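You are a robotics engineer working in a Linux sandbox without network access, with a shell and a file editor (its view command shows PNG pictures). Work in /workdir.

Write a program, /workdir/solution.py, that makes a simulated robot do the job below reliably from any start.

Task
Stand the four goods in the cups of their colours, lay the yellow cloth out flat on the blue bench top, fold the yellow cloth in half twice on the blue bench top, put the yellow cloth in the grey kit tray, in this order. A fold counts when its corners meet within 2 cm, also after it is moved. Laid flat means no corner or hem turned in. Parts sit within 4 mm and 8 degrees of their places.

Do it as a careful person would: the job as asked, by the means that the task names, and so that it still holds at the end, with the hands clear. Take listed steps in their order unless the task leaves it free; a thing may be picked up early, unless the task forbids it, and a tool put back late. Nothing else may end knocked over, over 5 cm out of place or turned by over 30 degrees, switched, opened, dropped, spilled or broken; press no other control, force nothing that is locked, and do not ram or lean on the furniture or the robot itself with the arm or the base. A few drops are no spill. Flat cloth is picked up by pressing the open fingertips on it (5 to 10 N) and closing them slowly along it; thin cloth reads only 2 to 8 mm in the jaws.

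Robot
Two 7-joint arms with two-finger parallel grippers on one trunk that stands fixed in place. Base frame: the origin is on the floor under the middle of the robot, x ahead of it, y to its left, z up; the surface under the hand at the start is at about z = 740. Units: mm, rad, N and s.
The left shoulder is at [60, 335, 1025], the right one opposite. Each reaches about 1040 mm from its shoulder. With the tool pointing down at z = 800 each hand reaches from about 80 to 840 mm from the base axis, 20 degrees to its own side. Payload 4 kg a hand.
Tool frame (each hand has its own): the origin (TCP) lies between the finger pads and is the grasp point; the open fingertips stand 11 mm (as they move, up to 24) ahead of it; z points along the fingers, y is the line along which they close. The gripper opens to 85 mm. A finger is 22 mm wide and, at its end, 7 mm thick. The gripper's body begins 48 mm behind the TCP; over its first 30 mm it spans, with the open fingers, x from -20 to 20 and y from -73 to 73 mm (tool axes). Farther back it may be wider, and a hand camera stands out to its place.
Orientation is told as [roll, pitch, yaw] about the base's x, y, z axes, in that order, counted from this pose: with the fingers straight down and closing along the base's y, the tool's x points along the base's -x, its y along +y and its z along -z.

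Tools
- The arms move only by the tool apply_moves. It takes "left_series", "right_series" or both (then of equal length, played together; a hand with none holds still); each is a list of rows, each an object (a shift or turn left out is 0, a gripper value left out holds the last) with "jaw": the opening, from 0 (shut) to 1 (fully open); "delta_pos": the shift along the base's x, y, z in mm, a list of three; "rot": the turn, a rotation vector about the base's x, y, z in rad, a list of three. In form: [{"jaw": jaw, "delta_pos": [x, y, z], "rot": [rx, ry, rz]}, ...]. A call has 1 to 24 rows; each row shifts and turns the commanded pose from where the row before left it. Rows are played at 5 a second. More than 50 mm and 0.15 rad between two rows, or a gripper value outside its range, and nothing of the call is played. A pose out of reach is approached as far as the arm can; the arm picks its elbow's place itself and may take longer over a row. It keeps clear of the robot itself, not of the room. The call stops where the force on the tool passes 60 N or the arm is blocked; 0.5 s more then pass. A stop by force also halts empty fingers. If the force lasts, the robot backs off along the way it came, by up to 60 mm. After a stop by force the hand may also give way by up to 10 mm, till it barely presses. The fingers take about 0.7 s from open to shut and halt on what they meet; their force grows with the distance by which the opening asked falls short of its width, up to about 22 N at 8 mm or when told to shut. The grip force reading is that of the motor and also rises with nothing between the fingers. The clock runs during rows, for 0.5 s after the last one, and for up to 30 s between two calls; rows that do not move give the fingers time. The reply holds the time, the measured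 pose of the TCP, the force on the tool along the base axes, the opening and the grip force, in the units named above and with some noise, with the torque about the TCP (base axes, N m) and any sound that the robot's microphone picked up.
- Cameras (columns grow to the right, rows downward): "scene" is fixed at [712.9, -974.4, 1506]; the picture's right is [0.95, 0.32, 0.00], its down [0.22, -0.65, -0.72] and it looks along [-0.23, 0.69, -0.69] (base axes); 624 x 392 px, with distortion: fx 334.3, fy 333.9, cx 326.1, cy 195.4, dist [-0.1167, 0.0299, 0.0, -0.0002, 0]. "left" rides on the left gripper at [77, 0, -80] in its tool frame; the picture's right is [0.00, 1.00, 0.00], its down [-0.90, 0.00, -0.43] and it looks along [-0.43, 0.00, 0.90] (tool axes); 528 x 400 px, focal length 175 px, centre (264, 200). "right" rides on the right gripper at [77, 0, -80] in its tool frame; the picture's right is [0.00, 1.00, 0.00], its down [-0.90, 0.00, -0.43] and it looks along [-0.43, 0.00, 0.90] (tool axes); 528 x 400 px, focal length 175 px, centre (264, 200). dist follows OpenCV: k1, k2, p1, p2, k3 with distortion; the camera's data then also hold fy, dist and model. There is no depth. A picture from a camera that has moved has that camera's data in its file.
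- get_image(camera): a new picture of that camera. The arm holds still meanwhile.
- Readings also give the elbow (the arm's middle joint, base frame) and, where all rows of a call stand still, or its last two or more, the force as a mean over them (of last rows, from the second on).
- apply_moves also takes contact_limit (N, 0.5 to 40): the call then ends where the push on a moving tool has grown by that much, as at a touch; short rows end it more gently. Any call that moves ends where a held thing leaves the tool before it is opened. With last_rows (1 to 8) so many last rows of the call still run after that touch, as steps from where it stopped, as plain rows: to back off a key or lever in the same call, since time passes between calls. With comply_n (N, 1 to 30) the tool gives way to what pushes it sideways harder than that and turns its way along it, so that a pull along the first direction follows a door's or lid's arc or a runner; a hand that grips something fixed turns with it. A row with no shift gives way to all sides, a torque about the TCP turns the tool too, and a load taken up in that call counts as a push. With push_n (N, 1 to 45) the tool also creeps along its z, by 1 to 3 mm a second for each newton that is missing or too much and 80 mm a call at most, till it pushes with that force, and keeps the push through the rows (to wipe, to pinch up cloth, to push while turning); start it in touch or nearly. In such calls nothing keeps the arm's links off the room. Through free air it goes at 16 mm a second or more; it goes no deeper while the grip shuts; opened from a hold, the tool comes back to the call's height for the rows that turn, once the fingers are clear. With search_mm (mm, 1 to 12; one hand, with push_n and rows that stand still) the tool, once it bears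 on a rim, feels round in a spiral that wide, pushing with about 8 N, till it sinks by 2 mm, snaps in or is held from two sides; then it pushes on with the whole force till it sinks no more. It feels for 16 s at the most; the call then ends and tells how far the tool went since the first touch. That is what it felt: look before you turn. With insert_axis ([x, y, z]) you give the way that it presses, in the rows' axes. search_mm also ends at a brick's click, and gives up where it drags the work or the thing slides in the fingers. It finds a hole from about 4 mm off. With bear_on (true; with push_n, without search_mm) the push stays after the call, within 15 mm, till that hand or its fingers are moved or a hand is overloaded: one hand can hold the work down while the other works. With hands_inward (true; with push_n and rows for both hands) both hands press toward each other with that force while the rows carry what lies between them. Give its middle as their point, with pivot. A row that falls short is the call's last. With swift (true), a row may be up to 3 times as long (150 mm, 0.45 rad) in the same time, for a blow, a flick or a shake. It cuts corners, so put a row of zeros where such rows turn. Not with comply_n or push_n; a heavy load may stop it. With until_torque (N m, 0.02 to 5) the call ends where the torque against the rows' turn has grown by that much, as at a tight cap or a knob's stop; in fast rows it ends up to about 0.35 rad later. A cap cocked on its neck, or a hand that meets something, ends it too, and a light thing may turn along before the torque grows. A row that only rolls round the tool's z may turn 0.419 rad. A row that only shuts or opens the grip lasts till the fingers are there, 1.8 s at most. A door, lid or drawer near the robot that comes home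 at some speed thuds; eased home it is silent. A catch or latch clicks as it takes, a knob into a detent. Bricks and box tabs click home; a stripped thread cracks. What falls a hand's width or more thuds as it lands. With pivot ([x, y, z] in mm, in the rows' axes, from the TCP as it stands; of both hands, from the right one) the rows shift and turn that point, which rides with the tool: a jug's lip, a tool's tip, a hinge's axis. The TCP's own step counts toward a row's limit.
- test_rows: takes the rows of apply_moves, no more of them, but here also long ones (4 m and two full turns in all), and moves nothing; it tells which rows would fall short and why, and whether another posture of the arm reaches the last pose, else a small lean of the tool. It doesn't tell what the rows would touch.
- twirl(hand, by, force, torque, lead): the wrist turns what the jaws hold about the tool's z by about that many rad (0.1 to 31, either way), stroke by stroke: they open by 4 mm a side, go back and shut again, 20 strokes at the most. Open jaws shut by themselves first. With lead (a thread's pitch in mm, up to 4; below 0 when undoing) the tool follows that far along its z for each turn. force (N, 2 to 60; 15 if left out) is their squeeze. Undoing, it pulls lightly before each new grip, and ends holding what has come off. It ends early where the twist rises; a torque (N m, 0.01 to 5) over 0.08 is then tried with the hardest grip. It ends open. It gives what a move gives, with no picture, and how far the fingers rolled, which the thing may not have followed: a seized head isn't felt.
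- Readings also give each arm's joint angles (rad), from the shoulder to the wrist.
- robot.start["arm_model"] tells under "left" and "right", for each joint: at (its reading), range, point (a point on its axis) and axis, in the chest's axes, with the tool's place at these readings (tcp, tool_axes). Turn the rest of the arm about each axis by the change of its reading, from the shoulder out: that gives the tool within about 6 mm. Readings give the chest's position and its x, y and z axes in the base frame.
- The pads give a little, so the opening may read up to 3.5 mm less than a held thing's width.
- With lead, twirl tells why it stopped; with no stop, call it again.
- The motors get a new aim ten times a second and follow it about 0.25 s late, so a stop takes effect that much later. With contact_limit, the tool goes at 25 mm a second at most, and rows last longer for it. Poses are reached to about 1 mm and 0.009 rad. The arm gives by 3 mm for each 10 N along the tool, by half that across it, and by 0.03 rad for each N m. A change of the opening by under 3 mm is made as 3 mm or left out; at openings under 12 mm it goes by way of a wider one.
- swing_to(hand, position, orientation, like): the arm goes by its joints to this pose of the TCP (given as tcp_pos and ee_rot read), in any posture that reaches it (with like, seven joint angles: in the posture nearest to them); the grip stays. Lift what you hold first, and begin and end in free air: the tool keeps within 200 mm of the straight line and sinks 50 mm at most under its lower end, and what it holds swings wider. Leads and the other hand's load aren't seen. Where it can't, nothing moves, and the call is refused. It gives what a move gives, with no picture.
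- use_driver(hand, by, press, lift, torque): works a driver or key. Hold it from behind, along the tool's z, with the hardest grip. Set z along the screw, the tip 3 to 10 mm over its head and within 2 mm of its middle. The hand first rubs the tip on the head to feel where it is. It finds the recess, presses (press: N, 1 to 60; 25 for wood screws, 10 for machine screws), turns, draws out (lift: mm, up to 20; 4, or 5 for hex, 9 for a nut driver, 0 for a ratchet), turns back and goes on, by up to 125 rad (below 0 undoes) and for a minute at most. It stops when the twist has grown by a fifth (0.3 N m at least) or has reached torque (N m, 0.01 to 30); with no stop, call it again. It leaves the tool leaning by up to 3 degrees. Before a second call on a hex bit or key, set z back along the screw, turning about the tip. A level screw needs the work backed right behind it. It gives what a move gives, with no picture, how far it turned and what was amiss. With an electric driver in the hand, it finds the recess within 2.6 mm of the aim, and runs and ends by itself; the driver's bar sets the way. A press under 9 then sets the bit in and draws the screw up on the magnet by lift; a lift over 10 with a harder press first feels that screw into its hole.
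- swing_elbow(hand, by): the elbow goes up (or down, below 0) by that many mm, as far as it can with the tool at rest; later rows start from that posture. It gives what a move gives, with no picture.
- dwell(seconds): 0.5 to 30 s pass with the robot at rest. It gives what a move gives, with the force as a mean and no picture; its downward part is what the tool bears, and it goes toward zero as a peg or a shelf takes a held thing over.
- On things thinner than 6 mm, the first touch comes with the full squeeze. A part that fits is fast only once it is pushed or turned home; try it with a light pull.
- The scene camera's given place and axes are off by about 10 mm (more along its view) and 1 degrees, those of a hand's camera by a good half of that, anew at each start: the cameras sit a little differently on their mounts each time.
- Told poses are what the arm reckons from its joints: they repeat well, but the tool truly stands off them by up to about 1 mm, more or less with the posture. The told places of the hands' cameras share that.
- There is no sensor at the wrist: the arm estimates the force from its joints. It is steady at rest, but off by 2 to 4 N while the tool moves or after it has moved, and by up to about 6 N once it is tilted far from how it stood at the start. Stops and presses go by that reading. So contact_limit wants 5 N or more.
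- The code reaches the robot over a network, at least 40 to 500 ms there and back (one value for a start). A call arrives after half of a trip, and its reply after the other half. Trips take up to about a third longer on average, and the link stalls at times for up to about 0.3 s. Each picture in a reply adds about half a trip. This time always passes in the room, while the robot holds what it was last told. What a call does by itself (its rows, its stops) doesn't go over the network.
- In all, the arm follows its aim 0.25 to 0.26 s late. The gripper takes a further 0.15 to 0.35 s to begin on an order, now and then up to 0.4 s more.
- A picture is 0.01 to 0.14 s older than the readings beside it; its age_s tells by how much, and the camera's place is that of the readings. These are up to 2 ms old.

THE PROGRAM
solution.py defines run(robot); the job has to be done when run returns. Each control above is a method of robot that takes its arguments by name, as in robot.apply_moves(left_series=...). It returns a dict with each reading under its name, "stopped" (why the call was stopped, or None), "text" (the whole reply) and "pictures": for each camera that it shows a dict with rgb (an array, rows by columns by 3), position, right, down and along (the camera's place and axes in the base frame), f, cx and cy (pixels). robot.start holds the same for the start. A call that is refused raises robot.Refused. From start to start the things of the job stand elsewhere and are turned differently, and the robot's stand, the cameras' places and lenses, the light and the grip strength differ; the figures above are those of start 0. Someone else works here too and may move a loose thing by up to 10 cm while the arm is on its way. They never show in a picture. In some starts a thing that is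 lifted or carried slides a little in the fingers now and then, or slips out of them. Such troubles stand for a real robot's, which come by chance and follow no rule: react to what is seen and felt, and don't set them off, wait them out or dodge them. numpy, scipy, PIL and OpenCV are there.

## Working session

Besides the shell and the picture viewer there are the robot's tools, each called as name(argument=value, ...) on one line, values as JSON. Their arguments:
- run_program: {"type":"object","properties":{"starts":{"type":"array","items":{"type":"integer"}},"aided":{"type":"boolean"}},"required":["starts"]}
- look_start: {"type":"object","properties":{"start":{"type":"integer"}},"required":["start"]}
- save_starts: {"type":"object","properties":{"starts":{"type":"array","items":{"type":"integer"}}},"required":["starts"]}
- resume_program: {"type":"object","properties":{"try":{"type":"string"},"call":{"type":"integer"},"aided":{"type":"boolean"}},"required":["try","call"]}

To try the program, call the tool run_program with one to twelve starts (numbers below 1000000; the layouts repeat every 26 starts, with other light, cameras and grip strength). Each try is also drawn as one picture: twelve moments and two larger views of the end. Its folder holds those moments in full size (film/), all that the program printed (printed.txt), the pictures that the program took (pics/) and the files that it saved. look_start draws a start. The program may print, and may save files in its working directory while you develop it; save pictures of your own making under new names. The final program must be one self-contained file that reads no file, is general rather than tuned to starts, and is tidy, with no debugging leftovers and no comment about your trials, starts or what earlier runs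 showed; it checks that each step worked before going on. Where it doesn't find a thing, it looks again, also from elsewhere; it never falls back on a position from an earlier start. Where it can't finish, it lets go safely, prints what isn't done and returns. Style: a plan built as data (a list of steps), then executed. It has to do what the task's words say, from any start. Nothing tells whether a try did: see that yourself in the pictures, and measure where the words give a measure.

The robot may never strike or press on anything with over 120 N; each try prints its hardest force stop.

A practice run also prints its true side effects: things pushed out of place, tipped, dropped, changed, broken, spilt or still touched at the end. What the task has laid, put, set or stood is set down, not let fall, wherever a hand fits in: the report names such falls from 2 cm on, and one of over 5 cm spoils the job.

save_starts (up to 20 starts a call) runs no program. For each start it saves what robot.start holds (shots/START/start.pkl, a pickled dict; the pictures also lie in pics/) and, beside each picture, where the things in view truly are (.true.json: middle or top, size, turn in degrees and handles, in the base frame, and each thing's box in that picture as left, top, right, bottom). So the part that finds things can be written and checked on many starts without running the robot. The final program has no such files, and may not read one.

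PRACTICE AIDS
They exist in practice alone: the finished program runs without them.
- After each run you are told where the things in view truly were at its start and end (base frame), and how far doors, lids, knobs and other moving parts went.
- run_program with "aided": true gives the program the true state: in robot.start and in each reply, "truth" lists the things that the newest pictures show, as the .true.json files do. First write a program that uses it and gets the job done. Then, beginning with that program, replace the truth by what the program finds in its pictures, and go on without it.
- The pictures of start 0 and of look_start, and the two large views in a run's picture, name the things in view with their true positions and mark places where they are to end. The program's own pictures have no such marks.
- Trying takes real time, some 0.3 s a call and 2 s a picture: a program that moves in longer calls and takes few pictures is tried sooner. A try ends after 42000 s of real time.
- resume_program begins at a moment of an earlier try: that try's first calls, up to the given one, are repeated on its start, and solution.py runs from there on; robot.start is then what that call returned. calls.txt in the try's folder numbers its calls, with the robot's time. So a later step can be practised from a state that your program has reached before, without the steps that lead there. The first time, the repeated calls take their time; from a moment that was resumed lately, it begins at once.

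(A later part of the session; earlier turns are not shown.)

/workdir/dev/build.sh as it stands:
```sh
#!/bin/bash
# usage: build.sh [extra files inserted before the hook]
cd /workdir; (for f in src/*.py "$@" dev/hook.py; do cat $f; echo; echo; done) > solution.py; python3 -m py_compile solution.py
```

```bash
cd /workdir && cat src/10_head.py src/20_arms.py src/50_job.py
```

```text
"""Stand four goods in their cups, spread a cloth, fold it twice and lay it in the tray.

Lengths are in mm and angles in rad, in the robot's base frame unless said otherwise.
The job is the list PLAN at the end of this file; run() works through it.
"""
import contextlib
import itertools
from collections import namedtuple
from functools import cached_property

import cv2
import numpy as np
from scipy.ndimage import gaussian_filter1d, map_coordinates, minimum_filter1d
from scipy.optimize import least_squares
from scipy.spatial.transform import Rotation

HANDS = ("left", "right")
SIDE = {"left": 1.0, "right": -1.0}
UP = np.array([0.0, 0.0, 1.0])
BENCH_Z = 740.0


class Trouble(Exception):
    """A step cannot go on as planned."""


class Spoilt(Trouble):
    """The cloth has lost its shape and has to be spread anew."""


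def note(*words):
    """Tell how the job is going."""
    print(*words)


def norm(v):
    return float(np.linalg.norm(v))


def unit(v):
    v = np.asarray(v, float)
    return v / max(norm(v), 1e-9)


def wrap(angle):
    return (angle + np.pi) % (2 * np.pi) - np.pi


def heading(v):
    return float(np.arctan2(v[1], v[0]))


def along(angle):
    return np.array([np.cos(angle), np.sin(angle)])


def across(v):
    """A level vector turned a quarter turn to the left."""
    return np.array([-v[1], v[0]])


def turned(v, angle):
    """Level vectors (one or many) turned to the left."""
    return np.asarray(v, float) @ np.array([along(angle), across(along(angle))])


def at(xy, z):
    """Level coordinates (one point or many) raised to a height."""
    xy = np.asarray(xy, float)[..., :2]
    return np.concatenate([xy, np.broadcast_to(np.asarray(z, float)[..., None], xy.shape[:-1] + (1,))], -1)


def turn(rotvec):
    return Rotation.from_rotvec(rotvec).as_matrix()
# ---------------------------------------------------------------- arms

FINGERS_DOWN = np.diag([-1.0, 1.0, -1.0])
JAW_MAX = 85.0
UPPER_ARM, FOREARM, WRIST_TO_TCP = 421.0, 314.0, 309.5
SHOULDER = {hand: np.array([60.0, 335.0 * SIDE[hand], 1025.0]) for hand in HANDS}

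Pose = namedtuple("Pose", "pos rot jaw", defaults=(None, None, None))
Posture = namedtuple("Posture", "elbow wrist span bend roll")


def fingertip(opening):
    """How far the fingertips stand ahead of the TCP; they swing forward as they shut."""
    return np.sqrt(57.5 ** 2 - (opening / 2 - 5.5) ** 2) - 33.0


def tool(yaw, pitch=0.0, lean=(0.0, 0.0)):
    """Tool axes: pitched about the closing line, turned by yaw, then leant so that the fingers
    point toward the level vector lean, by its length."""
    return turn([lean[1], -lean[0], 0.0]) @ turn(UP * yaw) @ turn([0.0, pitch, 0.0]) @ FINGERS_DOWN


def yaw_of(rot):
    return heading(rot[:, 1]) - np.pi / 2


def posture(hand, pos, rot):
    """Roughly how the arm stands at a pose, with the elbow up."""
    wrist = pos - WRIST_TO_TCP * rot[:, 2] - SHOULDER[hand]
    span = min(norm(wrist), UPPER_ARM + FOREARM - 1.0)
    out = unit(wrist)
    ahead = (span ** 2 + UPPER_ARM ** 2 - FOREARM ** 2) / (2 * span)
    elbow = ahead * out + np.sqrt(max(UPPER_ARM ** 2 - ahead ** 2, 0.0)) * unit(UP - out * out[2])
    forearm = unit(span * out - elbow)
    hinge = unit(np.cross(forearm, rot[:, 2]))
    roll = np.arctan2(-SIDE[hand] * hinge @ rot[:, 0], -hinge @ rot[:, 1])
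    bend = np.arccos(np.clip(forearm @ rot[:, 2], -1, 1))
    return Posture(SHOULDER[hand] + elbow, SHOULDER[hand] + wrist, norm(wrist), float(bend), float(roll))


def ease(hand, pos, rot):
    """How far a pose lies inside the arm's comfortable range, in mm (below 0: outside it)."""
    _, _, span, bend, roll = posture(hand, pos, rot)
    return min(722.0 - span, span - 275.0, 200 * (1.92 - bend), 200 * (bend - 0.3), 200 * (2.95 - abs(roll)))


def roll_room(hand, poses):
    """Like ease, for the wrist's roll on the way through several poses."""
    return 200 * (2.95 - np.abs(np.unwrap([posture(hand, pose.pos, pose.rot).roll for pose in poses])).max())


def arm_gap(poses):
    """Roughly the least distance between the two arms."""
    balls = []
    for hand, pose in poses.items():
        elbow, wrist = posture(hand, pose.pos, pose.rot)[:2]
        middles = np.r_[np.linspace(pose.pos - 60 * pose.rot[:, 2], wrist, 7), np.linspace(wrist, elbow, 8),
                        pose.pos + np.array([[75.0, 0, -87], [62, 0, -150]]) @ pose.rot.T]
        balls.append((middles, np.r_[60, 60, 60, 62, 66, 70, 70, [60] * 8, 36, 45]))
    (a, radii_a), (b, radii_b) = balls
    return float((np.linalg.norm(a[:, None] - b, axis=2) - radii_a[:, None] - radii_b).min())


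def drawn_in(hand, pose):
    """The pose moved level toward the shoulder as far as the arm's length requires."""
    wrist = pose.pos - WRIST_TO_TCP * pose.rot[:, 2] - SHOULDER[hand]
    excess = norm(wrist[:2]) - np.sqrt(max(728.0 ** 2 - wrist[2] ** 2, 0.0))
    return pose._replace(pos=pose.pos - max(excess, 0.0) * unit(at(wrist, 0.0)))


class Chain:
    """One arm's joints. It follows a path with the least joint motion, so its elbow wanders."""

    def __init__(self, model, chest):
        self.at, self.ranges, self.points, self.axes, self.tcp = (np.array(model[key], float)
                                                                  for key in ("at", "range", "point", "axis", "tcp"))
        self.chest = np.array(chest, float)

    def frames(self, joints):
        """A point on each joint's axis, these axes, and the TCP."""
        rot, shift, points, axes = np.eye(3), self.chest, [], []
        for point, axis, own in zip(self.points, self.axes, turn(self.axes * (joints - self.at)[:, None])):
            points.append(rot @ point + shift)
            axes.append(rot @ axis)
            rot = rot @ own
            shift = points[-1] - rot @ point
        return np.array(points), np.array(axes), rot @ self.tcp + shift

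    def after(self, joints, row):
        """The joints after a row."""
        for _ in range(3):
            points, axes, tcp = self.frames(joints)
            jacobian = np.c_[np.cross(axes, tcp - points) / 1000, axes]
            twist = np.r_[np.divide(row["delta_pos"], 1000), row["rot"]] / 3
            joints = joints + jacobian @ np.linalg.solve(jacobian.T @ jacobian + 1e-5 * np.eye(6), twist)
        return joints

    def strays(self, joints, wall):
        """Whether the elbow should be brought back to its highest place: near the side wall, a joint's end or a straight wrist,
        or when it has swung far, the hand is in free air and the upper arm would not then stand upright."""
        points, _, tcp = self.frames(joints)
        elbow, out = points[3] - points[1], unit(points[5] - points[1])
        aside = elbow - (elbow @ out) * out
        top = unit(UP - out * out[2])
        highest, swivel = elbow - aside + norm(aside) * top, np.arccos(np.clip(unit(aside) @ top, -1, 1))
        if points[3][1] > wall - 85 and elbow[1] > highest[1] + 20:
            return True
        if (np.abs(self.ranges - joints[:, None]).min() < 0.1 or joints[5] < 0.35) and swivel > 0.15:
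            return True
        return swivel > 0.35 and norm(aside) > 90 and tcp[2] > BENCH_Z + 85 and highest[:2] @ unit(out[:2]) > 110


class Arms:
    """Moves the hands along straight legs between absolute poses and keeps the latest readings."""

    def __init__(self, robot):
        self.robot = robot
        self.state = robot.start
        self.chains = {hand: Chain(self.state["arm_model"][hand], self.state["chest position"]) for hand in HANDS}
        self.side_wall, self.cramped = np.inf, set()

    def pos(self, hand):
        return np.array(self.state[hand + "_tcp_pos"], float)

    def rot(self, hand):
        return Rotation.from_euler("xyz", self.state[hand + "_ee_rot"]).as_matrix() @ FINGERS_DOWN

    def opening(self, hand):
        return float(self.state[hand + "_gripper_width"])

    def tip(self, hand):
        return self.pos(hand) + self.rot(hand)[:, 2] * fingertip(self.opening(hand))

    def force(self, hand):
        return np.array(self.state.get(hand + "_mean force", self.state[hand + "_contact_force"]), float)

    def call(self, control, **arguments):
        try:
            self.state = getattr(self.robot, control)(**arguments)
        except self.robot.Refused as refusal:
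            raise Trouble(f"{control} was refused: {refusal}") from refusal
        return self.state

    @staticmethod
    def _turns(hand, start, goal, joint):
        """Split a change of orientation into a roll about the tool's axis, taken the way round that
        the last joint allows from its present angle, and a tilt."""
        tilt = np.cross(start.rot[:, 2], goal.rot[:, 2])
        tilt = unit(tilt) * np.arctan2(norm(tilt), start.rot[:, 2] @ goal.rot[:, 2])
        rest = start.rot.T @ turn(-tilt) @ goal.rot
        roll = np.arctan2(rest[1, 0], rest[0, 0])
        if abs(roll) > 0.7:
            change = posture(hand, goal.pos, goal.rot).roll - joint
            roll += 2 * np.pi * np.round((SIDE[hand] * change - roll) / (2 * np.pi))
        return roll, tilt

    def trace(self, legs):
        """The poses, row by row, of legs given as dicts: hand -> Pose, 'step' (mm a row), 'rows' (at least)."""
        hands = [hand for hand in HANDS if any(hand in leg for leg in legs)]
        path = {hand: [Pose(self.pos(hand), self.rot(hand))] for hand in hands}
        joints = {hand: self.state[hand + "_joint angles"][6] for hand in hands}
        for leg in legs:
            count, changes = leg.get("rows", 1), {}
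            for hand in hands:
                start, goal = path[hand][-1], leg.get(hand, Pose())
                goal = Pose(start.pos if goal.pos is None else np.asarray(goal.pos, float),
                            start.rot if goal.rot is None else goal.rot, goal.jaw)
                roll, tilt = self._turns(hand, start, goal, joints[hand])
                changes[hand] = start, goal, roll, tilt
                count = max(count, int(np.ceil(norm(goal.pos - start.pos) / leg.get("step", 48.0))),
                            int(np.ceil(np.hypot(roll, norm(tilt)) / 0.145)))
            for count in itertools.count(count):
                rows = {hand: [drawn_in(hand, Pose(start.pos + share * (goal.pos - start.pos),
                                                   turn(share * tilt) @ start.rot @ turn(UP * share * roll), goal.jaw))
                               for share in np.arange(1, count + 1) / count]
                        for hand, (start, goal, roll, tilt) in changes.items()}
                if all(norm(a.pos - b.pos) < 49.5 for h in hands for a, b in zip(path[h][-1:] + rows[h], rows[h])):
                    break
            for hand in hands:
                path[hand] += rows[hand]
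                joints[hand] = np.unwrap([joints[hand]] + [posture(hand, pose.pos, pose.rot).roll for pose in rows[hand]])[-1]
        return path

    def _steady_rows(self, hand, rows, least):
        """How many of the rows, and at least so many, can be played before the elbow strays."""
        joints = np.array(self.state[hand + "_joint angles"], float)
        for count, row in enumerate(rows):
            if count >= least and self.chains[hand].strays(joints, self.side_wall):
                return count
            joints = self.chains[hand].after(joints, row)
        return len(rows)

    def move(self, *legs, **options):
        """Play the legs, and raise the elbows on the way where they stray. Returns why the robot stopped
        or fell short, or None."""
        series = {}
        for hand, poses in self.trace(legs).items():
            rows = series[hand] = []
            for before, after in zip(poses, poses[1:]):
                rows.append({"delta_pos": (after.pos - before.pos).tolist(),
                             "rot": Rotation.from_matrix(after.rot @ before.rot.T).as_rotvec().tolist()})
                if after.jaw is not None:
                    rows[-1]["jaw"] = float(np.clip(after.jaw / JAW_MAX, 0.0, 1.0))
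        least = dict.fromkeys(series, 24 if options else 1)
        while total := len(next(iter(series.values()))):
            size = int(np.ceil(total / np.ceil(total / 24)))
            steady = {hand: self._steady_rows(hand, rows[:size], least[hand]) for hand, rows in series.items()}
            count = min(steady.values())
            reply = self.call("apply_moves", **{hand + "_series": rows[:count] for hand, rows in series.items()}, **options)
            short = [key for key in reply if "out of reach" in key]
            self.cramped |= {hand for hand in series if any(hand in key for key in short) or reply[hand + "_joint angles"][5] < 0
                             or "blocked" in (reply["stopped"] or "")}
            if reply["stopped"] or short:
                return reply["stopped"] or short[0]
            for hand in series:
                if steady[hand] < min(size, count + 3):
                    if self.call("swing_elbow", hand=hand, by=200.0)["stopped"]:
                        return self.state["stopped"]
                    least[hand] = 2 if norm(np.subtract(self.state[hand + "_elbow"], reply[hand + "_elbow"])) > 10 else 8
                series[hand] = series[hand][count:]
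        return None
# ---------------------------------------------------------------- what the robot knows, and looking around

def hand_boxes(opening):
    """The hand as boxes in tool axes: their middles and half sizes."""
    tip, half = fingertip(opening), opening / 2
    spans = [((-20, 20), (-max(half + 31, 58), max(half + 31, 58)), (-78, -48)),    # body
             ((-42, 42), (-62, 62), (-105, -78)),
             ((-62, 46), (-46, 46), (-330, -105)),                                # wrist
             ((35, 108), (-16, 16), (-112, -62)),                                 # camera
             ((35, 95), (-48, 48), (-180, -120))]
    for s in (-1, 1):
        spans += [((-11, 11), sorted((s * half, s * (half + 9))), (tip - 22, tip)),
                  ((-13, 13), sorted((s * half, s * (half + 17))), (tip - 42, tip - 22)),
                  ((-20, 20), sorted((s * half, s * (half + 31))), (-48, tip - 42))]
    spans = np.array(spans, float)
    return spans.mean(2), (spans[..., 1] - spans[..., 0]) / 2


def hand_corners(pose):
    middles, halves = hand_boxes(pose.jaw)
    signs = np.array(list(itertools.product((-1, 1), repeat=3)))
    return pose.pos + (middles[:, None] + halves[:, None] * signs).reshape(-1, 3) @ pose.rot.T


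def hand_gap(pose, points, boxes=slice(None)):
    """The least distance from the hand to any of the points."""
    if not len(points):
        return 99.0
    middles, halves = hand_boxes(pose.jaw)
    over = np.abs(((points - pose.pos) @ pose.rot)[:, None] - middles[boxes]) - halves[boxes]
    return float((np.linalg.norm(np.maximum(over, 0), axis=2) + np.minimum(over.max(2), 0)).min())


TRAVEL_Z = BENCH_Z + 135  # fingertips at this height pass over every good


def above(pose, z=TRAVEL_Z):
    """The pose raised until the lowest part of the hand is at z."""
    return pose._replace(pos=pose.pos + UP * (z - hand_corners(pose)[:, 2].min()))


class Job:
    """The robot together with all that it has found out."""

    def __init__(self, robot):
        self.robot, self.arms = robot, Arms(robot)
        self.cameras, self.views = {}, []
        for hand in HANDS:
            picture = robot.start["pictures"][hand]
            self.cameras[hand] = Camera(picture, self.arms.pos(hand))
            self.cameras[hand].balance(picture)
            self.views.append(View(hand, self.cameras[hand], picture, self.arms.pos(hand)))
        self.bench = self.tray = None
        self.goods, self.load = {}, None
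        self.seated, self.lost, self.upset = set(), set(), set()    # colours of goods
        self.heap = np.zeros((0, 3))
        self.cloth = self.crease = None      # the cloth's outline, and the side of it that is its last fold
        self.cloth_place = np.array([500.0, 200.0])
        self.overhang = False                # whether held cloth may hang beyond the bench's edge
        self.missed_folds = 0

    def look(self, hand):
        picture = self.robot.get_image(camera=hand)["pictures"][hand]
        self.views = self.views[-15:] + [View(hand, self.cameras[hand], picture, self.arms.pos(hand))]
        return self.views[-1]

    def pose(self, hand):
        return Pose(self.arms.pos(hand), self.arms.rot(hand), self.arms.opening(hand))

    def go(self, *legs, **options):
        """Move, and treat any stop as trouble."""
        stopped = self.arms.move(*legs, **options)
        if stopped:
            raise Trouble(stopped)

    def draw_back(self, leg):
        """Move open hands off the cloth; that it leaves them on the way is no trouble."""
        if self.arms.move(leg):
            self.go(leg)

    def rise(self, hand):
        """A leg straight up to where the hand passes over all goods, if it is not there yet."""
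        here = self.pose(hand)
        return {hand: Pose(at(here.pos, max(here.pos[2], above(here).pos[2])))}

    def travel(self, hand, goal):
        """Legs that take the empty hand over everything to a pose above the goods."""
        start = self.rise(hand)[hand].pos
        path = self.arms.trace([{hand: Pose(start)}, {hand: goal}])[hand]
        lowest = min(hand_corners(pose._replace(jaw=goal.jaw))[:, 2].min() for pose in path if pose.pos[2] > start[2] - 1 or pose.jaw is not None)
        extra = UP * max(0.0, TRAVEL_Z - 5 - lowest)
        return [{hand: Pose(start + extra)}, {hand: goal._replace(pos=goal.pos + extra)}, {hand: goal}]

    def shift(self, goals):
        """Take both hands over the goods to their goals: together, or one after the other if that keeps the arms apart."""
        def gap(legs):
            path = self.arms.trace(legs)
            return min(15.0, *(arm_gap(dict(zip(HANDS, poses))) for poses in zip(path["left"][1:], path["right"][1:])))

        rise = {**self.rise("left"), **self.rise("right")}
        orders = [[goals]] + [[{hand: goals[hand]} for hand in order] for order in itertools.permutations(HANDS)]
        self.go(*max(([rise] + legs for legs in orders), key=gap), {})

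    def unwind(self):
        """Lift each empty hand whose arm has fallen short of a pose, been blocked or bent its wrist the wrong way,
        and swing that arm back to how it stood at first."""
        start = self.robot.start
        for hand in sorted(self.arms.cramped):
            self.arms.move({hand: Pose(at(self.arms.pos(hand), max(self.arms.pos(hand)[2], TRAVEL_Z + 80)))})
            if self.arms.pos(hand)[2] > TRAVEL_Z + 60:
                with contextlib.suppress(Trouble):
                    self.arms.call("swing_to", hand=hand, position=list(start[hand + "_tcp_pos"]),
                                   orientation=list(start[hand + "_ee_rot"]), like=list(start[hand + "_joint angles"]))
        self.arms.cramped.clear()

    def look_from(self, hand, pose):
        self.go(*self.travel(hand, pose), {})
        return self.look(hand)

    def wall_gap(self, pose):
        """The least distance from the hand to the walls behind and left of the bench."""
        return float(self.bench.margins(hand_corners(pose))[:, [1, 3]].min())

    def obstacles(self, without=None):
        """Points on the tray and on the goods."""
        ahead, left = (np.linspace(-half, half, int(half / 4)) for half in TRAY_HALF)
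        rim = [self.tray.point(u, v) for u in ahead for v in left[[0, -1]]]
        rim += [self.tray.point(u, v) for u in (ahead[0], CUP_ROW - 35, ahead[-1]) for v in left]
        cups = [self.tray.cup(colour) + (radius + 2) * circle(16) for colour, (_, radius) in CUPS.items()]
        goods = [placing.cloud() for colour, placing in self.goods.items() if colour != without]
        return np.concatenate([at(rim, TRAY_RIM_Z), at(np.concatenate(cups), CUP_RIM_Z)] + goods)

    def resting(self, hand):
        """A pose high up at the hand's own side, out of the other hand's way."""
        y = min(self.bench.left - 190, 340.0) if hand == "left" else -400.0
        return Pose(np.array([400.0, y, 1080.0]), tool(SIDE[hand] * 1.2), JAW_MAX)


def viewpoint(hand, xy, z, yaw, pitch=0.0):
    """A pose from which the hand's camera has xy well in view, drawn in until the arm reaches it."""
    rot = tool(yaw, pitch)
    pos = at(xy, z) + at(along(yaw), 0.0) * (77 - (z + 80 - BENCH_Z) * np.tan(0.36 - pitch))
    for _ in range(60):
        if ease(hand, pos, rot) > 0:
            break
        outward = unit(at(pos - SHOULDER[hand], 0.0))
        pos = pos + 10 * outward * (1 if norm((pos - SHOULDER[hand])[:2]) < 450 else -1)
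    return Pose(pos, rot, JAW_MAX)


def facing(hand, xy, twist):
    """The yaw that points away from the hand's shoulder toward xy, twisted the way that its wrist turns."""
    return heading(xy - SHOULDER[hand][:2]) + SIDE[hand] * twist


def bench_tour(job, height=1020.0):
    """Pictures from above that together cover the bench."""
    bench = job.bench
    for hand, y in (("right", bench.right + 250), ("right", bench.right + 500), ("left", bench.left - 280)):
        for x in (bench.near + 180, bench.far - 150):
            xy = np.array([x, y])
            other = HANDS[hand == "left"]
            job.go({hand: Pose(at(job.arms.pos(hand), max(job.arms.pos(hand)[2], TRAVEL_Z + 40)))},
                   {hand: viewpoint(hand, xy, height, facing(hand, xy, 0.5)), other: job.resting(other)}, {})
            yield job.look(hand)


def trace_heap(views, bench):
    """Points that are yellow in every picture that shows them."""
    grid = np.stack(np.meshgrid(np.arange(bench.near, bench.far, 12.0), np.arange(bench.right, bench.left, 12.0),
                                BENCH_Z + np.array([8.0, 30, 50, 70])), -1).reshape(-1, 3)
    yellow, bare = np.zeros(len(grid)), np.zeros(len(grid))
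    for view in views:
        pixels = view.project(grid)
        yellow += view.inside(pixels) * sample(view.mask("yellow"), pixels)
        bare += view.inside(pixels) * sample(view.mask("blue"), pixels)
    return grid[(yellow > 1.5) & (bare < 0.5)]


def get_bearings(job):
    """Look at the cups and the bench's edges from several poses, and calibrate both cameras on them."""
    job.bench = rough_bench(job.views)
    job.arms.side_wall = job.bench.left
    found = next(filter(None, map(spot_cups, itertools.chain(job.views[-1:], bench_tour(job)))), None)
    if not found:
        raise Trouble("the tray's cups were not found")
    job.tray = found[0]
    for _ in range(3):
        cups = job.tray.point(CUP_ROW, 0)
        end = np.array([(job.bench.near + job.bench.far) / 2 - 60, job.bench.left - 230])
        views = []
        for z, twist, pitch in ((1000, 0.25, 0.0), (880, 0.25, 0.25), (880, 1.6, 0.1), (880, 3.1, 0.1)):
            left = Pose(at([np.clip(end[0], 420, 600), min(end[1], 330)], z + 15), tool(twist + 0.4 * (twist < 3), 0.0), JAW_MAX)
            job.go({"right": viewpoint("right", cups, z, facing("right", cups, twist), pitch), "left": left}, {})
            views += [job.look(hand) for hand in HANDS]
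        job.bench, job.tray, agreement = calibrate(views, job.cameras)
        if agreement > 0.85:
            job.arms.side_wall = job.bench.left
            job.heap = trace_heap(views, job.bench)
            if len(job.heap):
                job.cloth_place = job.heap[:, :2].mean(0)
            return
    raise Trouble("the cameras could not be calibrated")
```

```bash
cd /workdir && cat src/72_cloth_hands.py src/70_cloth_seen.py
```

```text
# ---------------------------------------------------------------- handling the cloth

# The fingers close across the yaw, from the opening, while the hand shifts by the level vector draw.
# The hand leans away from the other one by the splay.
Grip = namedtuple("Grip", "xy yaw opening draw splay", defaults=(np.zeros(2), 0.0))
# A place on the hands' way: the middle between them, their height, the heading from the right hand to the left one,
# and how many mm a row they go there.
Stop = namedtuple("Stop", "middle height heading step", defaults=(25,))


class Lay(namedtuple("Lay", "stops direction over_edge")):
    """The way on which hanging cloth is laid down, the direction in which it is pulled at the end,
    and whether it is drawn over the bench's edge."""

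    @property
    def end(self):
        return self.stops[-1].middle

    @property
    def heading(self):
        return self.stops[-1].heading


STAND_FRONT = 160.0    # the robot's own stand reaches this far ahead
PUSH = 7.0             # newtons with which the fingertips press on the cloth

PARKED = {"left": Pose(np.array([470.0, 360.0, 950.0]), tool(np.pi), JAW_MAX),
          "right": Pose(np.array([460.0, -450.0, 950.0]), tool(-2.6), JAW_MAX)}
RETREATS = {"left": [(0, 0, 0), (-170, 10, 50), (130, 10, 200)], "right": [(0, 0, 0), (-100, -260, 30)]}


def reaching(hand, tip, yaw, jaw=0.0, splay=np.zeros(2), level=False, closest=279.0):
    """The pose with the fingertips at tip, leant from or toward the shoulder as far as the arm requires;
    if level, only in the way that keeps both fingertips at one height."""
    outward = unit((tip - SHOULDER[hand])[:2]) if posture(hand, tip, FINGERS_DOWN).span > 450 else along(np.pi)
    if level:
        outward = along(yaw) * np.copysign(1.0, along(yaw) @ outward)
    poses = []
    for lean in np.arange(0.0, 0.6 if level else 1.2, 0.04):
        rot = tool(yaw, 0.0, splay + lean * outward)
        pose = Pose(tip - rot[:, 2] * fingertip(jaw), rot, jaw)
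        arm = posture(hand, pose.pos, rot)
        slack = min(714 - arm.span, arm.span - closest, 200 * (1.88 - arm.bend), 200 * (arm.bend - 0.33))
        if slack > 0:
            return pose
        poses.append((slack - 20 * lean, pose))
    return max(poses, key=lambda option: option[0])[1]


def slant(pose):
    return float(np.arccos(np.clip(-pose.rot[2, 2], -1, 1)))


def overhead(xy, distance):
    """A pose from which the left hand's camera sees what lies round xy, clear of its own fingers."""
    outward = xy - SHOULDER["left"][:2]
    xy = xy + max(380 - norm(outward), 0) * unit(outward)
    for lean in np.arange(0.0, 0.7, 0.05):
        rot = tool(np.pi, 0.0, lean * unit(outward))
        pose = Pose(at(xy, BENCH_Z) - rot @ np.array([77 - 0.1 * distance, 0, distance - 80]), rot, JAW_MAX)
        if ease("left", pose.pos, rot) > 0:
            break
    return pose


def look_at_cloth(job, label="seen"):
    """Find the whole outline of the cloth, first where it is expected and then along the bench."""
    job.unwind()
    bench, xy, outline = job.bench, job.cloth_place, None
    places = [np.array([(bench.near + bench.far) / 2 - 60, bench.left - y]) for y in (300, 550, 750)]
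    for distance in (420, 460, 500, 500, 500, 500):
        xy = np.clip(xy, [300, -200], [720, bench.left - 200])
        job.shift(with_parked({"left": overhead(xy, distance)}))
        outline, whole = trace_cloth(job.look("left"))
        if whole or not outline and not places:
            break
        xy = outline.middle if outline else places.pop(0)
    if not outline:
        raise Trouble("the cloth was not found")
    job.cloth, job.cloth_place = outline, outline.middle
    debug_tell(job, label, job.cloth)


def cloth_room(job, points):
    """How far points lie inside the part of the bench where the hands can work on the cloth."""
    cups = np.array([job.tray.cup(colour) for colour in CUPS])
    to_cups = np.linalg.norm(points[..., None, :] - cups, axis=-1).min(-1)
    return np.min([(job.bench.margins(points) - [20, 60, 12, 130]).min(-1), job.tray.distance(points) - 40, to_cups - 95], 0)


def clearance(job, poses):
    """How far the hands in these poses stay from the tray, the goods and the walls, less a margin."""
    points = job.obstacles()
    return min(min(hand_gap(pose, points[np.linalg.norm(points - pose.pos, axis=1) < 220]), job.wall_gap(pose) - 10) - 8
               for pose in poses)


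def plan_landings(job, angles, span, width, length, travels, signs=(1, -1), wish=None):
    """Lays with these headings that have room on the bench, those that are easiest to reach first. They pull the
    cloth along while lowering it, at first so gently that the bench draws its lower edge back. The function wish
    adds costs for the places where they might end."""
    bench = job.bench
    ends = np.stack(np.meshgrid(np.arange(max(bench.near, 255), bench.far, 10.0), np.arange(-200, 420, 10.0)), -1).reshape(-1, 2)
    border = np.array([(a, b) for a in np.linspace(0, 1, 6) for b in np.linspace(-0.5, 0.5, 5) if a in (0, 1) or abs(b) == 0.5])
    options = []
    for angle, sign, travel in itertools.product(angles, signs, travels):
        line, direction = along(angle), sign * across(along(angle))
        # The cloth's lower edge first touches the bench some way after the start.
        swept = ends[:, None] + (15 - border[:, :1] * (0.9 * travel + 15)) * direction + border[:, 1:] * width * line
        cost = 4 * np.maximum(-cloth_room(job, swept).min(1), 0) + 0.6 * (max(travels) - travel) + 100 * abs(angle - angles[0])
        for hand, (back, most) in itertools.product(HANDS, ((0, 690), (0.8 * travel, 760), (travel, 820))):
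            tips = ends - back * direction + SIDE[hand] * span / 2 * line
            distance = np.linalg.norm(tips - SHOULDER[hand][:2], axis=1)
            cost += (0.5 * np.maximum(distance - most, 0) + 0.03 * distance) * (1 if span else 0.3)
            cost += 0.5 * np.maximum(400 - distance, 0) + 2 * np.maximum(260 - tips[:, 0], 0)
            cost += 4 * np.maximum(138 - bench.margins(tips)[:, 1], 0)
        if wish:
            cost += wish(ends, direction)
        knee = 0.7 * length
        bend = min(1.15 * knee, 0.62 * travel)
        way = [(travel, length + 15, 40), (bend, knee, 25), ((bend + 25) / 2, knee / 2 + 14, 25), (25, 25, 25), (0, 11, 15)]
        stops = [Stop(ends[cost.argmin()] - back * direction, height, angle, step) for back, height, step in way]
        options.append((cost.min(), Lay(stops, direction, False)))
    return [lay for _, lay in sorted(options, key=lambda option: option[0])]


def plan_drags(job, width, length, margins):
    """Lays that lower the cloth in front of the bench and draw it up over the edge, which keeps it taut all the way,
    until it lies a margin inside."""
    near, lays = job.bench.near, []
    drop = near - min(50.0, (near - STAND_FRONT) / 2)
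    swept = np.array([(x, y) for x in np.linspace(near + 20, near + length + 30, 10) for y in (-width / 2, width / 2)])
    lanes = [y for y in np.arange(0.0, 400, 10) if cloth_room(job, swept + [0, y]).min() > -10]
    for y, margin in itertools.product(lanes[:7:6], margins):
        end = near + length + margin
        way = [(drop, length + 15, 40), (drop, length - 50, 25), (near - 5, 30, 30), (end - 15, 16, 20), (end, 11, 20)]
        lays.append(Lay([Stop(np.array([x, y]), height, np.pi / 2, step) for x, height, step in way], along(0.0), True))
    return lays


class Hold:
    """Grips for one hand or both, and the poses in which the hands carry the cloth by them."""

    def __init__(self, grips):
        self.grips, self.slack = grips, 0.0
        tips = {hand: grip.xy + grip.draw for hand, grip in grips.items()}
        line = tips["left"] - tips["right"] if len(grips) == 2 else np.zeros(2)
        self.middle, self.span = np.mean(list(tips.values()), 0), norm(line)
        self.heading = np.pi / 2 + wrap(heading(line) - np.pi / 2)

    def poses(self, stop, wider=0.0):
        reach = (self.span + self.slack + wider) / 2 * along(stop.heading)
        return {hand: reaching(hand, at(stop.middle + SIDE[hand] * reach, BENCH_Z + stop.height),
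                               grip.yaw + stop.heading - self.heading, 0.0,
                               -SIDE[hand] * grip.splay * along(stop.heading), level=stop.height < 28)
                for hand, grip in self.grips.items()}

    def leg(self, stop, wider=0.0):
        return {**self.poses(stop, wider), "step": stop.step}

    def open_poses(self, height):
        return {hand: reaching(hand, at(grip.xy, BENCH_Z + height), grip.yaw, grip.opening,
                               -SIDE[hand] * grip.splay * along(self.heading), level=True)
                for hand, grip in self.grips.items()}

    def comfort(self, job, lay):
        """How well the arms can take these grips and make the lay with them; below 0 they cannot."""
        first, taken = lay.stops[0], self.open_poses(5)
        aloft = [self.poses(Stop((self.middle + first.middle) / 2, 150, (self.heading + first.heading) / 2)),
                 self.poses(first._replace(height=200))]
        low = [self.poses(stop) for stop in lay.stops if stop.height <= 30]
        comforts = [ease(hand, pose.pos, pose.rot) for poses in [taken] + low for hand, pose in poses.items()]
        comforts += [3 * clearance(job, poses.values()) for poses in (taken, aloft[1], low[0], low[-1])]
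        comforts += [roll_room(hand, [poses[hand] for poses in [taken] + aloft + low]) for hand in self.grips]
        if len(self.grips) == 2:
            others = [hovering(taken), self.poses(Stop(self.middle, 60, self.heading))]
            comforts += [2 * arm_gap(poses) for poses in [taken, low[0], low[-1]] + aloft + others]
        return min(comforts) + 0.02 * np.minimum(comforts, 150).mean()


def best_hold(job, grips, lays_for):
    """Share two grips out to the hands, or give one to the left, and turn each hand the way that suits it best.
    Returns the hold, the first of its lays that the arms can make, and their comfort."""
    options = []
    for order in itertools.permutations(grips):
        hold = Hold(dict(zip(HANDS, order)))
        if abs(hold.heading - np.pi / 2) > 1.9:
            continue
        flipped = [Hold({hand: grip._replace(yaw=grip.yaw + flip) for hand, grip, flip in zip(HANDS, order, flips)})
                  for flips in itertools.product((0, np.pi), repeat=len(grips))]
        for lay in lays_for(hold)[:8]:
            options.append(max(((each, lay, each.comfort(job, lay)) for each in flipped), key=lambda option: option[2]))
            if options[-1][2] > 0:
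                break
    return max(options, key=lambda option: (option[2] > 0 and option[1].over_edge, option[2]))


def holding(job):
    return [hand for hand in HANDS if 0.7 < job.arms.opening(hand) < 18]


def hovering(poses):
    """The poses raised over the goods, with the hands a little farther apart."""
    return {hand: pose._replace(pos=pose.pos + [0, 30 * SIDE[hand] * (len(poses) - 1), 145]) for hand, pose in poses.items()}


def with_parked(poses, *later):
    """These poses, and for a hand that has none a place out of the other's way, also at its later poses."""
    def gap(parked):
        return min(70.0, *(arm_gap({**parked, **each}) for low in (poses, *later) for each in (low, hovering(low))))

    places = [{hand: PARKED[hand]._replace(pos=PARKED[hand].pos + retreat)}
              for hand in HANDS if hand not in poses for retreat in RETREATS[hand]]
    return {**max(places, key=gap, default={}), **poses}


def lower_hands(job, poses):
    job.go({hand: pose._replace(pos=pose.pos + 40 * UP) for hand, pose in poses.items()},
           {**{hand: pose._replace(pos=pose.pos + 11 * np.sin(slant(pose)) * UP) for hand, pose in poses.items()}, "step": 15})


def approach(job, poses, *later):
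    """Bring the hands from above to just over these poses, and park a hand that has none."""
    job.shift({**with_parked(poses, *later), **hovering(poses)})
    lower_hands(job, poses)


def pinch(job, hold, push=PUSH):
    approach(job, hold.open_poses(5 + (TRAY_FLOOR_Z - BENCH_Z) * (job.tray.distance(hold.middle) < 0)))
    return gather(job, hold.grips, push)


def push_reading(job, hands, push):
    """What the hands, which touch nothing now, will read when they press with at least this force."""
    return push + float(np.clip(max(job.arms.force(hand)[2] for hand in hands), 0, 3))


def gather(job, grips, push):
    """Press the open fingertips on the cloth and close them along it. Returns whether all grips took;
    if not, the hands let go."""
    arms, push = job.arms, push_reading(job, grips, push)
    rows = int(np.ceil(max(grip.opening for grip in grips.values()) / 13))
    if arms.move(*({hand: Pose(arms.pos(hand) + share * at(grip.draw, 0.0), None, (1 - share) * grip.opening)
                    for hand, grip in grips.items()} for share in np.minimum(np.arange(rows + 3) / rows, 1)), push_n=push):
        arms.move({**{hand: Pose(jaw=0.0) for hand in grips}, "rows": 4}, push_n=push)
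    debug("pinched", [arms.opening(hand) for hand in grips], [round(arms.tip(hand)[2]) for hand in grips])
    if set(holding(job)) >= set(grips):
        return True
    open_hands(job, {hand: -at(grip.draw, 0.0)[:2] for hand, grip in grips.items()}, 50.0)
    return False


def hang_and_lay(job, hold, lay):
    """Lift the cloth until it hangs free, and lay it down."""
    first = lay.stops[0]
    legs = [hold.leg(Stop(hold.middle, 27, hold.heading), -hold.slack)]
    for share in np.linspace(0, 1, 5)[1:]:
        stop = Stop(hold.middle + share ** 2 * (first.middle - hold.middle), 50 + (first.height - 50) * min(1.5 * share, 1),
                    hold.heading + share * (first.heading - hold.heading), first.step)
        legs.append(hold.leg(stop, (share - 1) * hold.slack))
    job.overhang = lay.over_edge
    for part in (legs + [{"rows": 4}], map(hold.leg, lay.stops[1:])):
        job.go(*part)
        if set(holding(job)) != set(hold.grips):
            raise Trouble("the cloth slipped out of the fingers")
    job.overhang = False


def open_hands(job, shifts, opening):
    """Open the fingers while the hands shift by their level vectors, and lift them off."""
    here = {hand: job.arms.pos(hand) for hand in shifts}
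    legs = [{hand: Pose(here[hand] + share * at(shift, 0.0), None, share * opening) for hand, shift in shifts.items()}
            for share in (1 / 3, 2 / 3, 1, 1)]
    job.go(*legs)
    job.draw_back({**{hand: Pose(here[hand] + at(1.3 * shift, 70.0)) for hand, shift in shifts.items()}, "step": 24})


def free_hands(job):
    """Set down whatever cloth the hands still hold, where the bench is clear, and open them."""
    hands = holding(job)
    empty = [hand for hand in HANDS if hand not in hands]
    if empty:
        job.arms.move({hand: Pose(jaw=45.0) for hand in empty}, {}, {hand: job.rise(hand)[hand] for hand in empty})
    if hands:
        job.arms.move({"left": Pose(), **{hand: PARKED[hand] for hand in empty}})
        hold = Hold({hand: Grip(job.arms.tip(hand)[:2], yaw_of(job.arms.rot(hand)), 0.0, splay=0.15) for hand in hands})
        height = max(job.arms.tip(hands[0])[2] - BENCH_Z, 250.0 * job.overhang)
        if height > 70:
            lay = plan_landings(job, [np.pi / 2], 200, 300, height, [300], [1])[0]
            job.arms.move(*(hold.leg(stop._replace(heading=hold.heading)) for stop in [Stop(hold.middle, height, 0.0)] + lay.stops))
        open_hands(job, {hand: np.zeros(2) for hand in hands}, 45.0)
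    job.overhang = False
    job.unwind()
# ---------------------------------------------------------------- the cloth's outline

CLOTH = 315.0    # side of the square cloth
SPACING = 2.0    # between the points of an outline


def cross(a, b):
    return a[..., 0] * b[..., 1] - a[..., 1] * b[..., 0]


class Outline:
    """The cloth's silhouette on a level surface, as evenly spaced points that run anticlockwise."""

    def __init__(self, points):
        points = gaussian_filter1d(points, 0.8, axis=0, mode="wrap")
        area = cross(points, np.roll(points, -1, 0)).sum() / 2
        loop = np.r_[points, points[:1]][::int(np.sign(area))]
        run = np.r_[0, np.cumsum(np.linalg.norm(np.diff(loop, axis=0), axis=1))]
        self.points = np.stack([np.interp(np.arange(0, run[-1], SPACING), run, loop[:, k]) for k in (0, 1)], 1)
        self.area = abs(float(area))
        moments = cv2.moments(self.points.astype(np.float32))
        self.middle = np.array([moments["m10"], moments["m01"]]) / moments["m00"]

    @property
    def spread(self):
        """The share of the cloth's full area that it covers."""
        return self.area / CLOTH ** 2

    def angles(self, arm):
        """The inner angle at every point, between the points that far before and after it."""
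        steps = int(arm / SPACING)
        before, after = (np.roll(self.points, shift, 0) - self.points for shift in (steps, -steps))
        return np.arctan2(cross(after, before), (after * before).sum(1)) % (2 * np.pi)

    @cached_property
    def corners(self):
        """Indices of the points where the outline bends sharply outward."""
        angles = (self.angles(10.0) + self.angles(24.0) + self.angles(44.0)) / 3
        return np.flatnonzero((angles == minimum_filter1d(angles, 17, mode="wrap")) & (angles < 2.5))

    def between(self, first, last):
        """The points from one index on to another."""
        return self.points[(first + np.arange((last - first) % len(self.points) + 1)) % len(self.points)]

    def depth(self, xy):
        """How far a point lies inside the outline."""
        return cv2.pointPolygonTest(self.points.astype(np.float32), tuple(map(float, xy)), True)

    @cached_property
    def frame(self):
        """The four corners, anticlockwise, of the quadrilateral whose sides fit the outline best."""
        corners = cv2.boxPoints(cv2.minAreaRect(self.points.astype(np.float32))).astype(float)
        corners = corners[::int(np.sign(cross(corners[1] - corners[0], corners[2] - corners[1])))]
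        for _ in range(3):
            sides = np.roll(corners, -1, 0) - corners
            offsets = self.points[:, None] - corners
            nearest = np.abs(cross(sides, offsets) / np.linalg.norm(sides, axis=1)).argmin(1)
            shares = (offsets * sides).sum(2) / (sides ** 2).sum(1)
            lines = []
            for k in range(4):
                points = self.points[(nearest == k) & (np.abs(shares[:, k] - 0.5) < 0.42)]
                points = points if len(points) > 5 else corners[[k, (k + 1) % 4]]
                lines.append(cv2.fitLine(points.astype(np.float32), cv2.DIST_L1, 0, 0.01, 0.01).reshape(2, 2))
            if any(abs(cross(lines[k - 1][0], lines[k][0])) < 0.5 for k in range(4)):
                break
            corners = np.array([p + u * cross(q - p, v) / cross(u, v)
                                for (u, p), (v, q) in zip(lines[-1:] + lines, lines)], float)
        return corners

    @cached_property
    def tips(self):
        """The frame's corners, moved to where they just enclose the outline close by."""
        tips = []
        for k, corner in enumerate(self.frame):
            normals = np.array([across(unit(self.frame[k - 1] - corner)), across(unit(corner - self.frame[(k + 1) % 4]))])
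            close = self.points[np.linalg.norm(self.points - corner, axis=1) < self.corner_gaps[k] + 20]
            tips.append(np.linalg.solve(normals, (close @ normals.T).max(0)))
        return np.array(tips)

    @property
    def sides(self):
        return np.linalg.norm(np.roll(self.frame, -1, 0) - self.frame, axis=1)

    @property
    def corner_gaps(self):
        """How far the outline stays from each corner of its frame."""
        return np.linalg.norm(self.points[:, None] - self.frame, axis=2).min(0)

    def corner_toward(self, way):
        """The index of the frame's corner that lies farthest in a direction."""
        return int(np.argmax(self.frame @ way))

    def side_toward(self, way):
        """The index of the frame's side, and of its first corner, that faces a direction."""
        return int(np.argmax(cross(way, np.roll(self.frame, -1, 0) - self.frame)))

    def side_point(self, k, share=0.5):
        """The place on the outline at a share of the way along the frame's side k, and the inward direction there."""
        a, b, c, d = np.roll(self.frame, -k, 0)
        point = a + share * (b - a)
        inward = unit(d + share * (c - d) - point)
        offsets = self.points - point
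        close = (np.abs(cross(offsets, inward)) < 30) & (offsets @ inward < 60)
        return point + inward * (np.median(offsets[close] @ inward) if close.any() else 0.0), inward

    @property
    def raggedness(self):
        """The greatest distance from the outline to its frame."""
        frame = self.frame.astype(np.float32)
        return max(abs(cv2.pointPolygonTest(frame, tuple(point), True)) for point in self.points)


def trace_cloth(view, level=BENCH_Z + 2):
    """The outline of the largest yellow patch in a picture (or None), and whether all of it shows."""
    count, labels, stats, _ = cv2.connectedComponentsWithStats(cv2.morphologyEx(view.mask("yellow"), cv2.MORPH_CLOSE, disc(1)))
    if count < 2 or stats[1:, cv2.CC_STAT_AREA].max() < 300:
        return None, False
    patch = (labels == 1 + stats[1:, cv2.CC_STAT_AREA].argmax()).astype(np.uint8)
    pixels, normals = view.outline(patch)
    if len(pixels) < 30:
        return None, False
    beyond = pixels + 4 * normals
    fingers = (sample(view.hsv[..., 1], beyond) < 0.2) & (beyond[:, 1] > 0.55 * view.size[1])
    whole = view.inside(cv2.findNonZero(patch)[:, 0], 5).all() and fingers.sum() < 4
    return Outline(view.on_level(pixels, level)), bool(whole)


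def bluntness(view, outline, k):
    """How far the cloth's border in a close picture stays from where the edges at the outline's corner k would meet."""
    corner = outline.frame[k]
    points = view.on_level(view.outline(view.mask("yellow"))[0], BENCH_Z + 2)
    points = points[np.linalg.norm(points - corner, axis=1) < 90]
    lines = []
    for j in (1, -1):
        edge = unit(outline.frame[(k + j) % 4] - corner)
        near = points[(np.abs((points - corner) @ edge - 36) < 20) & (np.abs(cross(edge, points - corner)) < 14)]
        if len(near) < 10:
            return max(outline.corner_gaps[k], 12.0)
        lines.append((np.median(cross(edge, near - corner)), edge))
    offsets, edges = zip(*lines)
    meeting = corner + np.linalg.solve([across(edge) for edge in edges], offsets)
    outward = -unit(edges[0] + edges[1])
    return float(((meeting - points) @ outward).min())
```

```bash
cd /workdir && dev/build.sh exp/dbg.py && Q=1 python3 dev/mock2.py 2>&1 | grep -v "^slide" | cut -c1-220 | head -60
```

```text
216 544slide ['left', 'right'] [447. 255.] 1.17 0.15999999999999942 0.4
under [ 1.78 -0.14  1.04  0.22] [ 2.08 -2.68  0.84  1.43]
fed [ 1.61 -0.02  1.46 -0.23] [ 2.08 -2.68  0.84  1.43]
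taken [ 1.61 -0.02  1.46 -0.23] [ 2.16 -2.68  0.92  1.46]
  pinched {'lq2': 15, 'lj4': 12} pinched [ 2.49 -0.15  0.34  0.55] [ 2.16 -2.68  0.92  1.46]
 y0 243 lean 0.24  down {'rj5': 6} down [ 1.51 -0.67  1.23 -1.76] [ 2.07 -2.96  0.77 -1.6 ]
out [ 1.45 -0.64  1.33 -1.79] [ 2.19 -2.95  0.8  -1.6 ]
up [ 1.43 -0.62  1.43 -1.86] [ 2.19 -2.93  0.63 -1.63]
under [ 1.78 -0.19  1.05  0.27] [ 2.24 -2.72  0.95  1.62]
fed [ 1.61 -0.03  1.46 -0.43] [ 2.24 -2.72  0.95  1.62]
taken [ 1.61 -0.03  1.46 -0.43] [ 2.31 -2.7   1.03  1.65]
  pinched {'lq2': 15, 'lj4': 14} pinched [2.47 0.03 0.36 0.11] [ 2.31 -2.7   1.03  1.65]
 y0 185 lean 0.24 [12 (0.55, 0.1) 3]  hanging {'rj5': 14} hanging [ 1.99 -0.43  1.19 -0.9 ] [ 2.27 -2.73  0.39 -0.42]
  over {'lq2': 7, 'rj4': 13} over [ 2.38 -0.72  0.38 -2.45] [ 2.41 -0.65  1.44 -0.8 ]
down [ 2.41 -2.09  0.61 -0.96] [ 2.28 -0.91  0.52 -2.19]
out [ 2.45 -1.92  0.54 -1.09] [ 2.25 -0.74  0.63 -2.36]
up [ 2.39 -1.43  0.46 -1.63] [ 2.18 -0.52  0.8  -2.58]
  S {'rj7': -49} 
216 544slide ['left', 'right'] [497. 175.] 1.17 0.07999999999999793 0.36
under [ 1.78 -0.12  1.04  0.19] [ 2.2  -2.69  0.93  1.51]
fed [ 1.6  -0.01  1.46 -0.37] [ 2.2  -2.69  0.93  1.51]
taken [ 1.6  -0.01  1.46 -0.37] [ 2.27 -2.68  1.02  1.55]
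  pinched {'lj4': 13} pinched [ 2.48 -0.13  0.36  0.37] [ 2.27 -2.68  1.02  1.55]
 y0 203 lean 0.24  down {'rj5': 14} down [ 1.56 -0.95  1.36 -1.62] [ 2.16 -2.94  0.84 -1.5 ]
out [ 1.51 -0.9   1.44 -1.65] [ 2.27 -2.92  0.87 -1.5 ]
up [ 1.47 -0.6   1.35 -1.93] [ 2.28 -2.9   0.69 -1.54]
  under {'rj4': 14} under [ 1.78 -0.2   1.05  0.28] [ 2.27 -2.72  0.97  1.65]
fed [ 1.61 -0.03  1.46 -0.47] [ 2.27 -2.72  0.97  1.65]
taken [ 1.61 -0.03  1.46 -0.47] [ 2.34 -2.7   1.05  1.69]
  pinched {'lj4': 14} pinched [2.47 0.01 0.36 0.1 ] [ 2.34 -2.7   1.05  1.69]
 y0 175 lean 0.24 [0 (0.55, 0.55) -2]  hanging {'rj5': 14} hanging [ 1.99 -0.44  1.18 -0.92] [ 2.3  -2.72  0.4  -0.41]
  over {'rj4': -2} over [ 1.85 -0.28  0.39 -2.89] [ 2.34 -0.13  1.41 -0.14]
  down {'lj7': -114, 'lq6': -50} down [ 1.86  1.03 -0.25 -4.27] [ 2.31 -0.98  0.8  -1.  ]
  out {'lj7': -140, 'lq6': -47} out [ 1.95  1.23 -0.36 -4.53] [ 2.27 -0.83  0.91 -1.11]
  up {'lj7': -188, 'lq6': -41} up [ 1.92  1.7  -0.31 -5.01] [ 2.22 -0.69  1.05 -1.29]
  S {'lj7': -211, 'lq6': -113, 'lj5': 8} 
266 494slide ['left', 'right'] [497. 145.] 1.17 1.4901161193847656e-08 0.35
under [ 1.78 -0.12  1.04  0.2 ] [ 2.2  -2.53  0.93  1.55]
fed [ 1.57 -0.02  1.46 -0.39] [ 2.2  -2.53  0.93  1.55]
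taken [ 1.57 -0.02  1.46 -0.39] [ 2.27 -2.52  1.    1.6 ]
pinched [ 2.38 -0.18  0.38  0.35] [ 2.27 -2.52  1.    1.6 ]
 y0 173 lean 0.16down [ 1.37 -0.98  1.42 -1.77] [ 2.09 -2.84  0.74 -1.38]
out [ 1.32 -0.94  1.49 -1.79] [ 2.2  -2.82  0.75 -1.38]
up [ 1.29 -0.64  1.41 -2.03] [ 2.2  -2.8   0.59 -1.45]
  under {'rj4': 14} under [ 1.78 -0.19  1.05  0.27] [ 2.3  -2.51  1.01  1.62]
fed [ 1.6  -0.03  1.46 -0.51] [ 2.3  -2.51  1.01  1.62]
taken [ 1.6  -0.03  1.46 -0.51] [ 2.35 -2.48  1.08  1.67]
pinched [ 2.36 -0.35  0.41  0.39] [ 2.35 -2.48  1.08  1.67]
 y0 135 lean 0.16 [0 (0.55, 0.55) 16]hanging [ 1.86 -0.6   1.27 -0.88] [ 2.29 -2.19  0.52 -0.8 ]
  over {'rj4': 10} over [ 1.67 -0.74  0.58 -2.44] [ 2.17 -0.28  1.54 -0.08]
down [ 1.48 -1.2   0.58 -2.27] [ 2.07 -0.73  0.82 -1.29]
out [ 1.56 -1.17  0.6  -2.28] [ 2.04 -0.66  0.94 -1.34]
up [ 1.52 -1.05  0.71 -2.44] [ 2.   -0.58  1.09 -1.46]

266 544slide ['left', 'right'] [497. 145.] 1.17 1.4901161193847656e-08 0.32
under [ 1.78 -0.12  1.04  0.2 ] [ 2.2  -2.53  0.93  1.55]
fed [ 1.57 -0.02  1.46 -0.39] [ 2.2  -2.53  0.93  1.55]
taken [ 1.57 -0.02  1.46 -0.39] [ 2.27 -2.52  1.    1.6 ]
pinched [ 2.38 -0.19  0.38  0.35] [ 2.27 -2.52  1.    1.6 ]
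 y0 173 lean 0.16down [ 1.37 -0.98  1.42 -1.76] [ 2.09 -2.86  0.73 -1.35]
```

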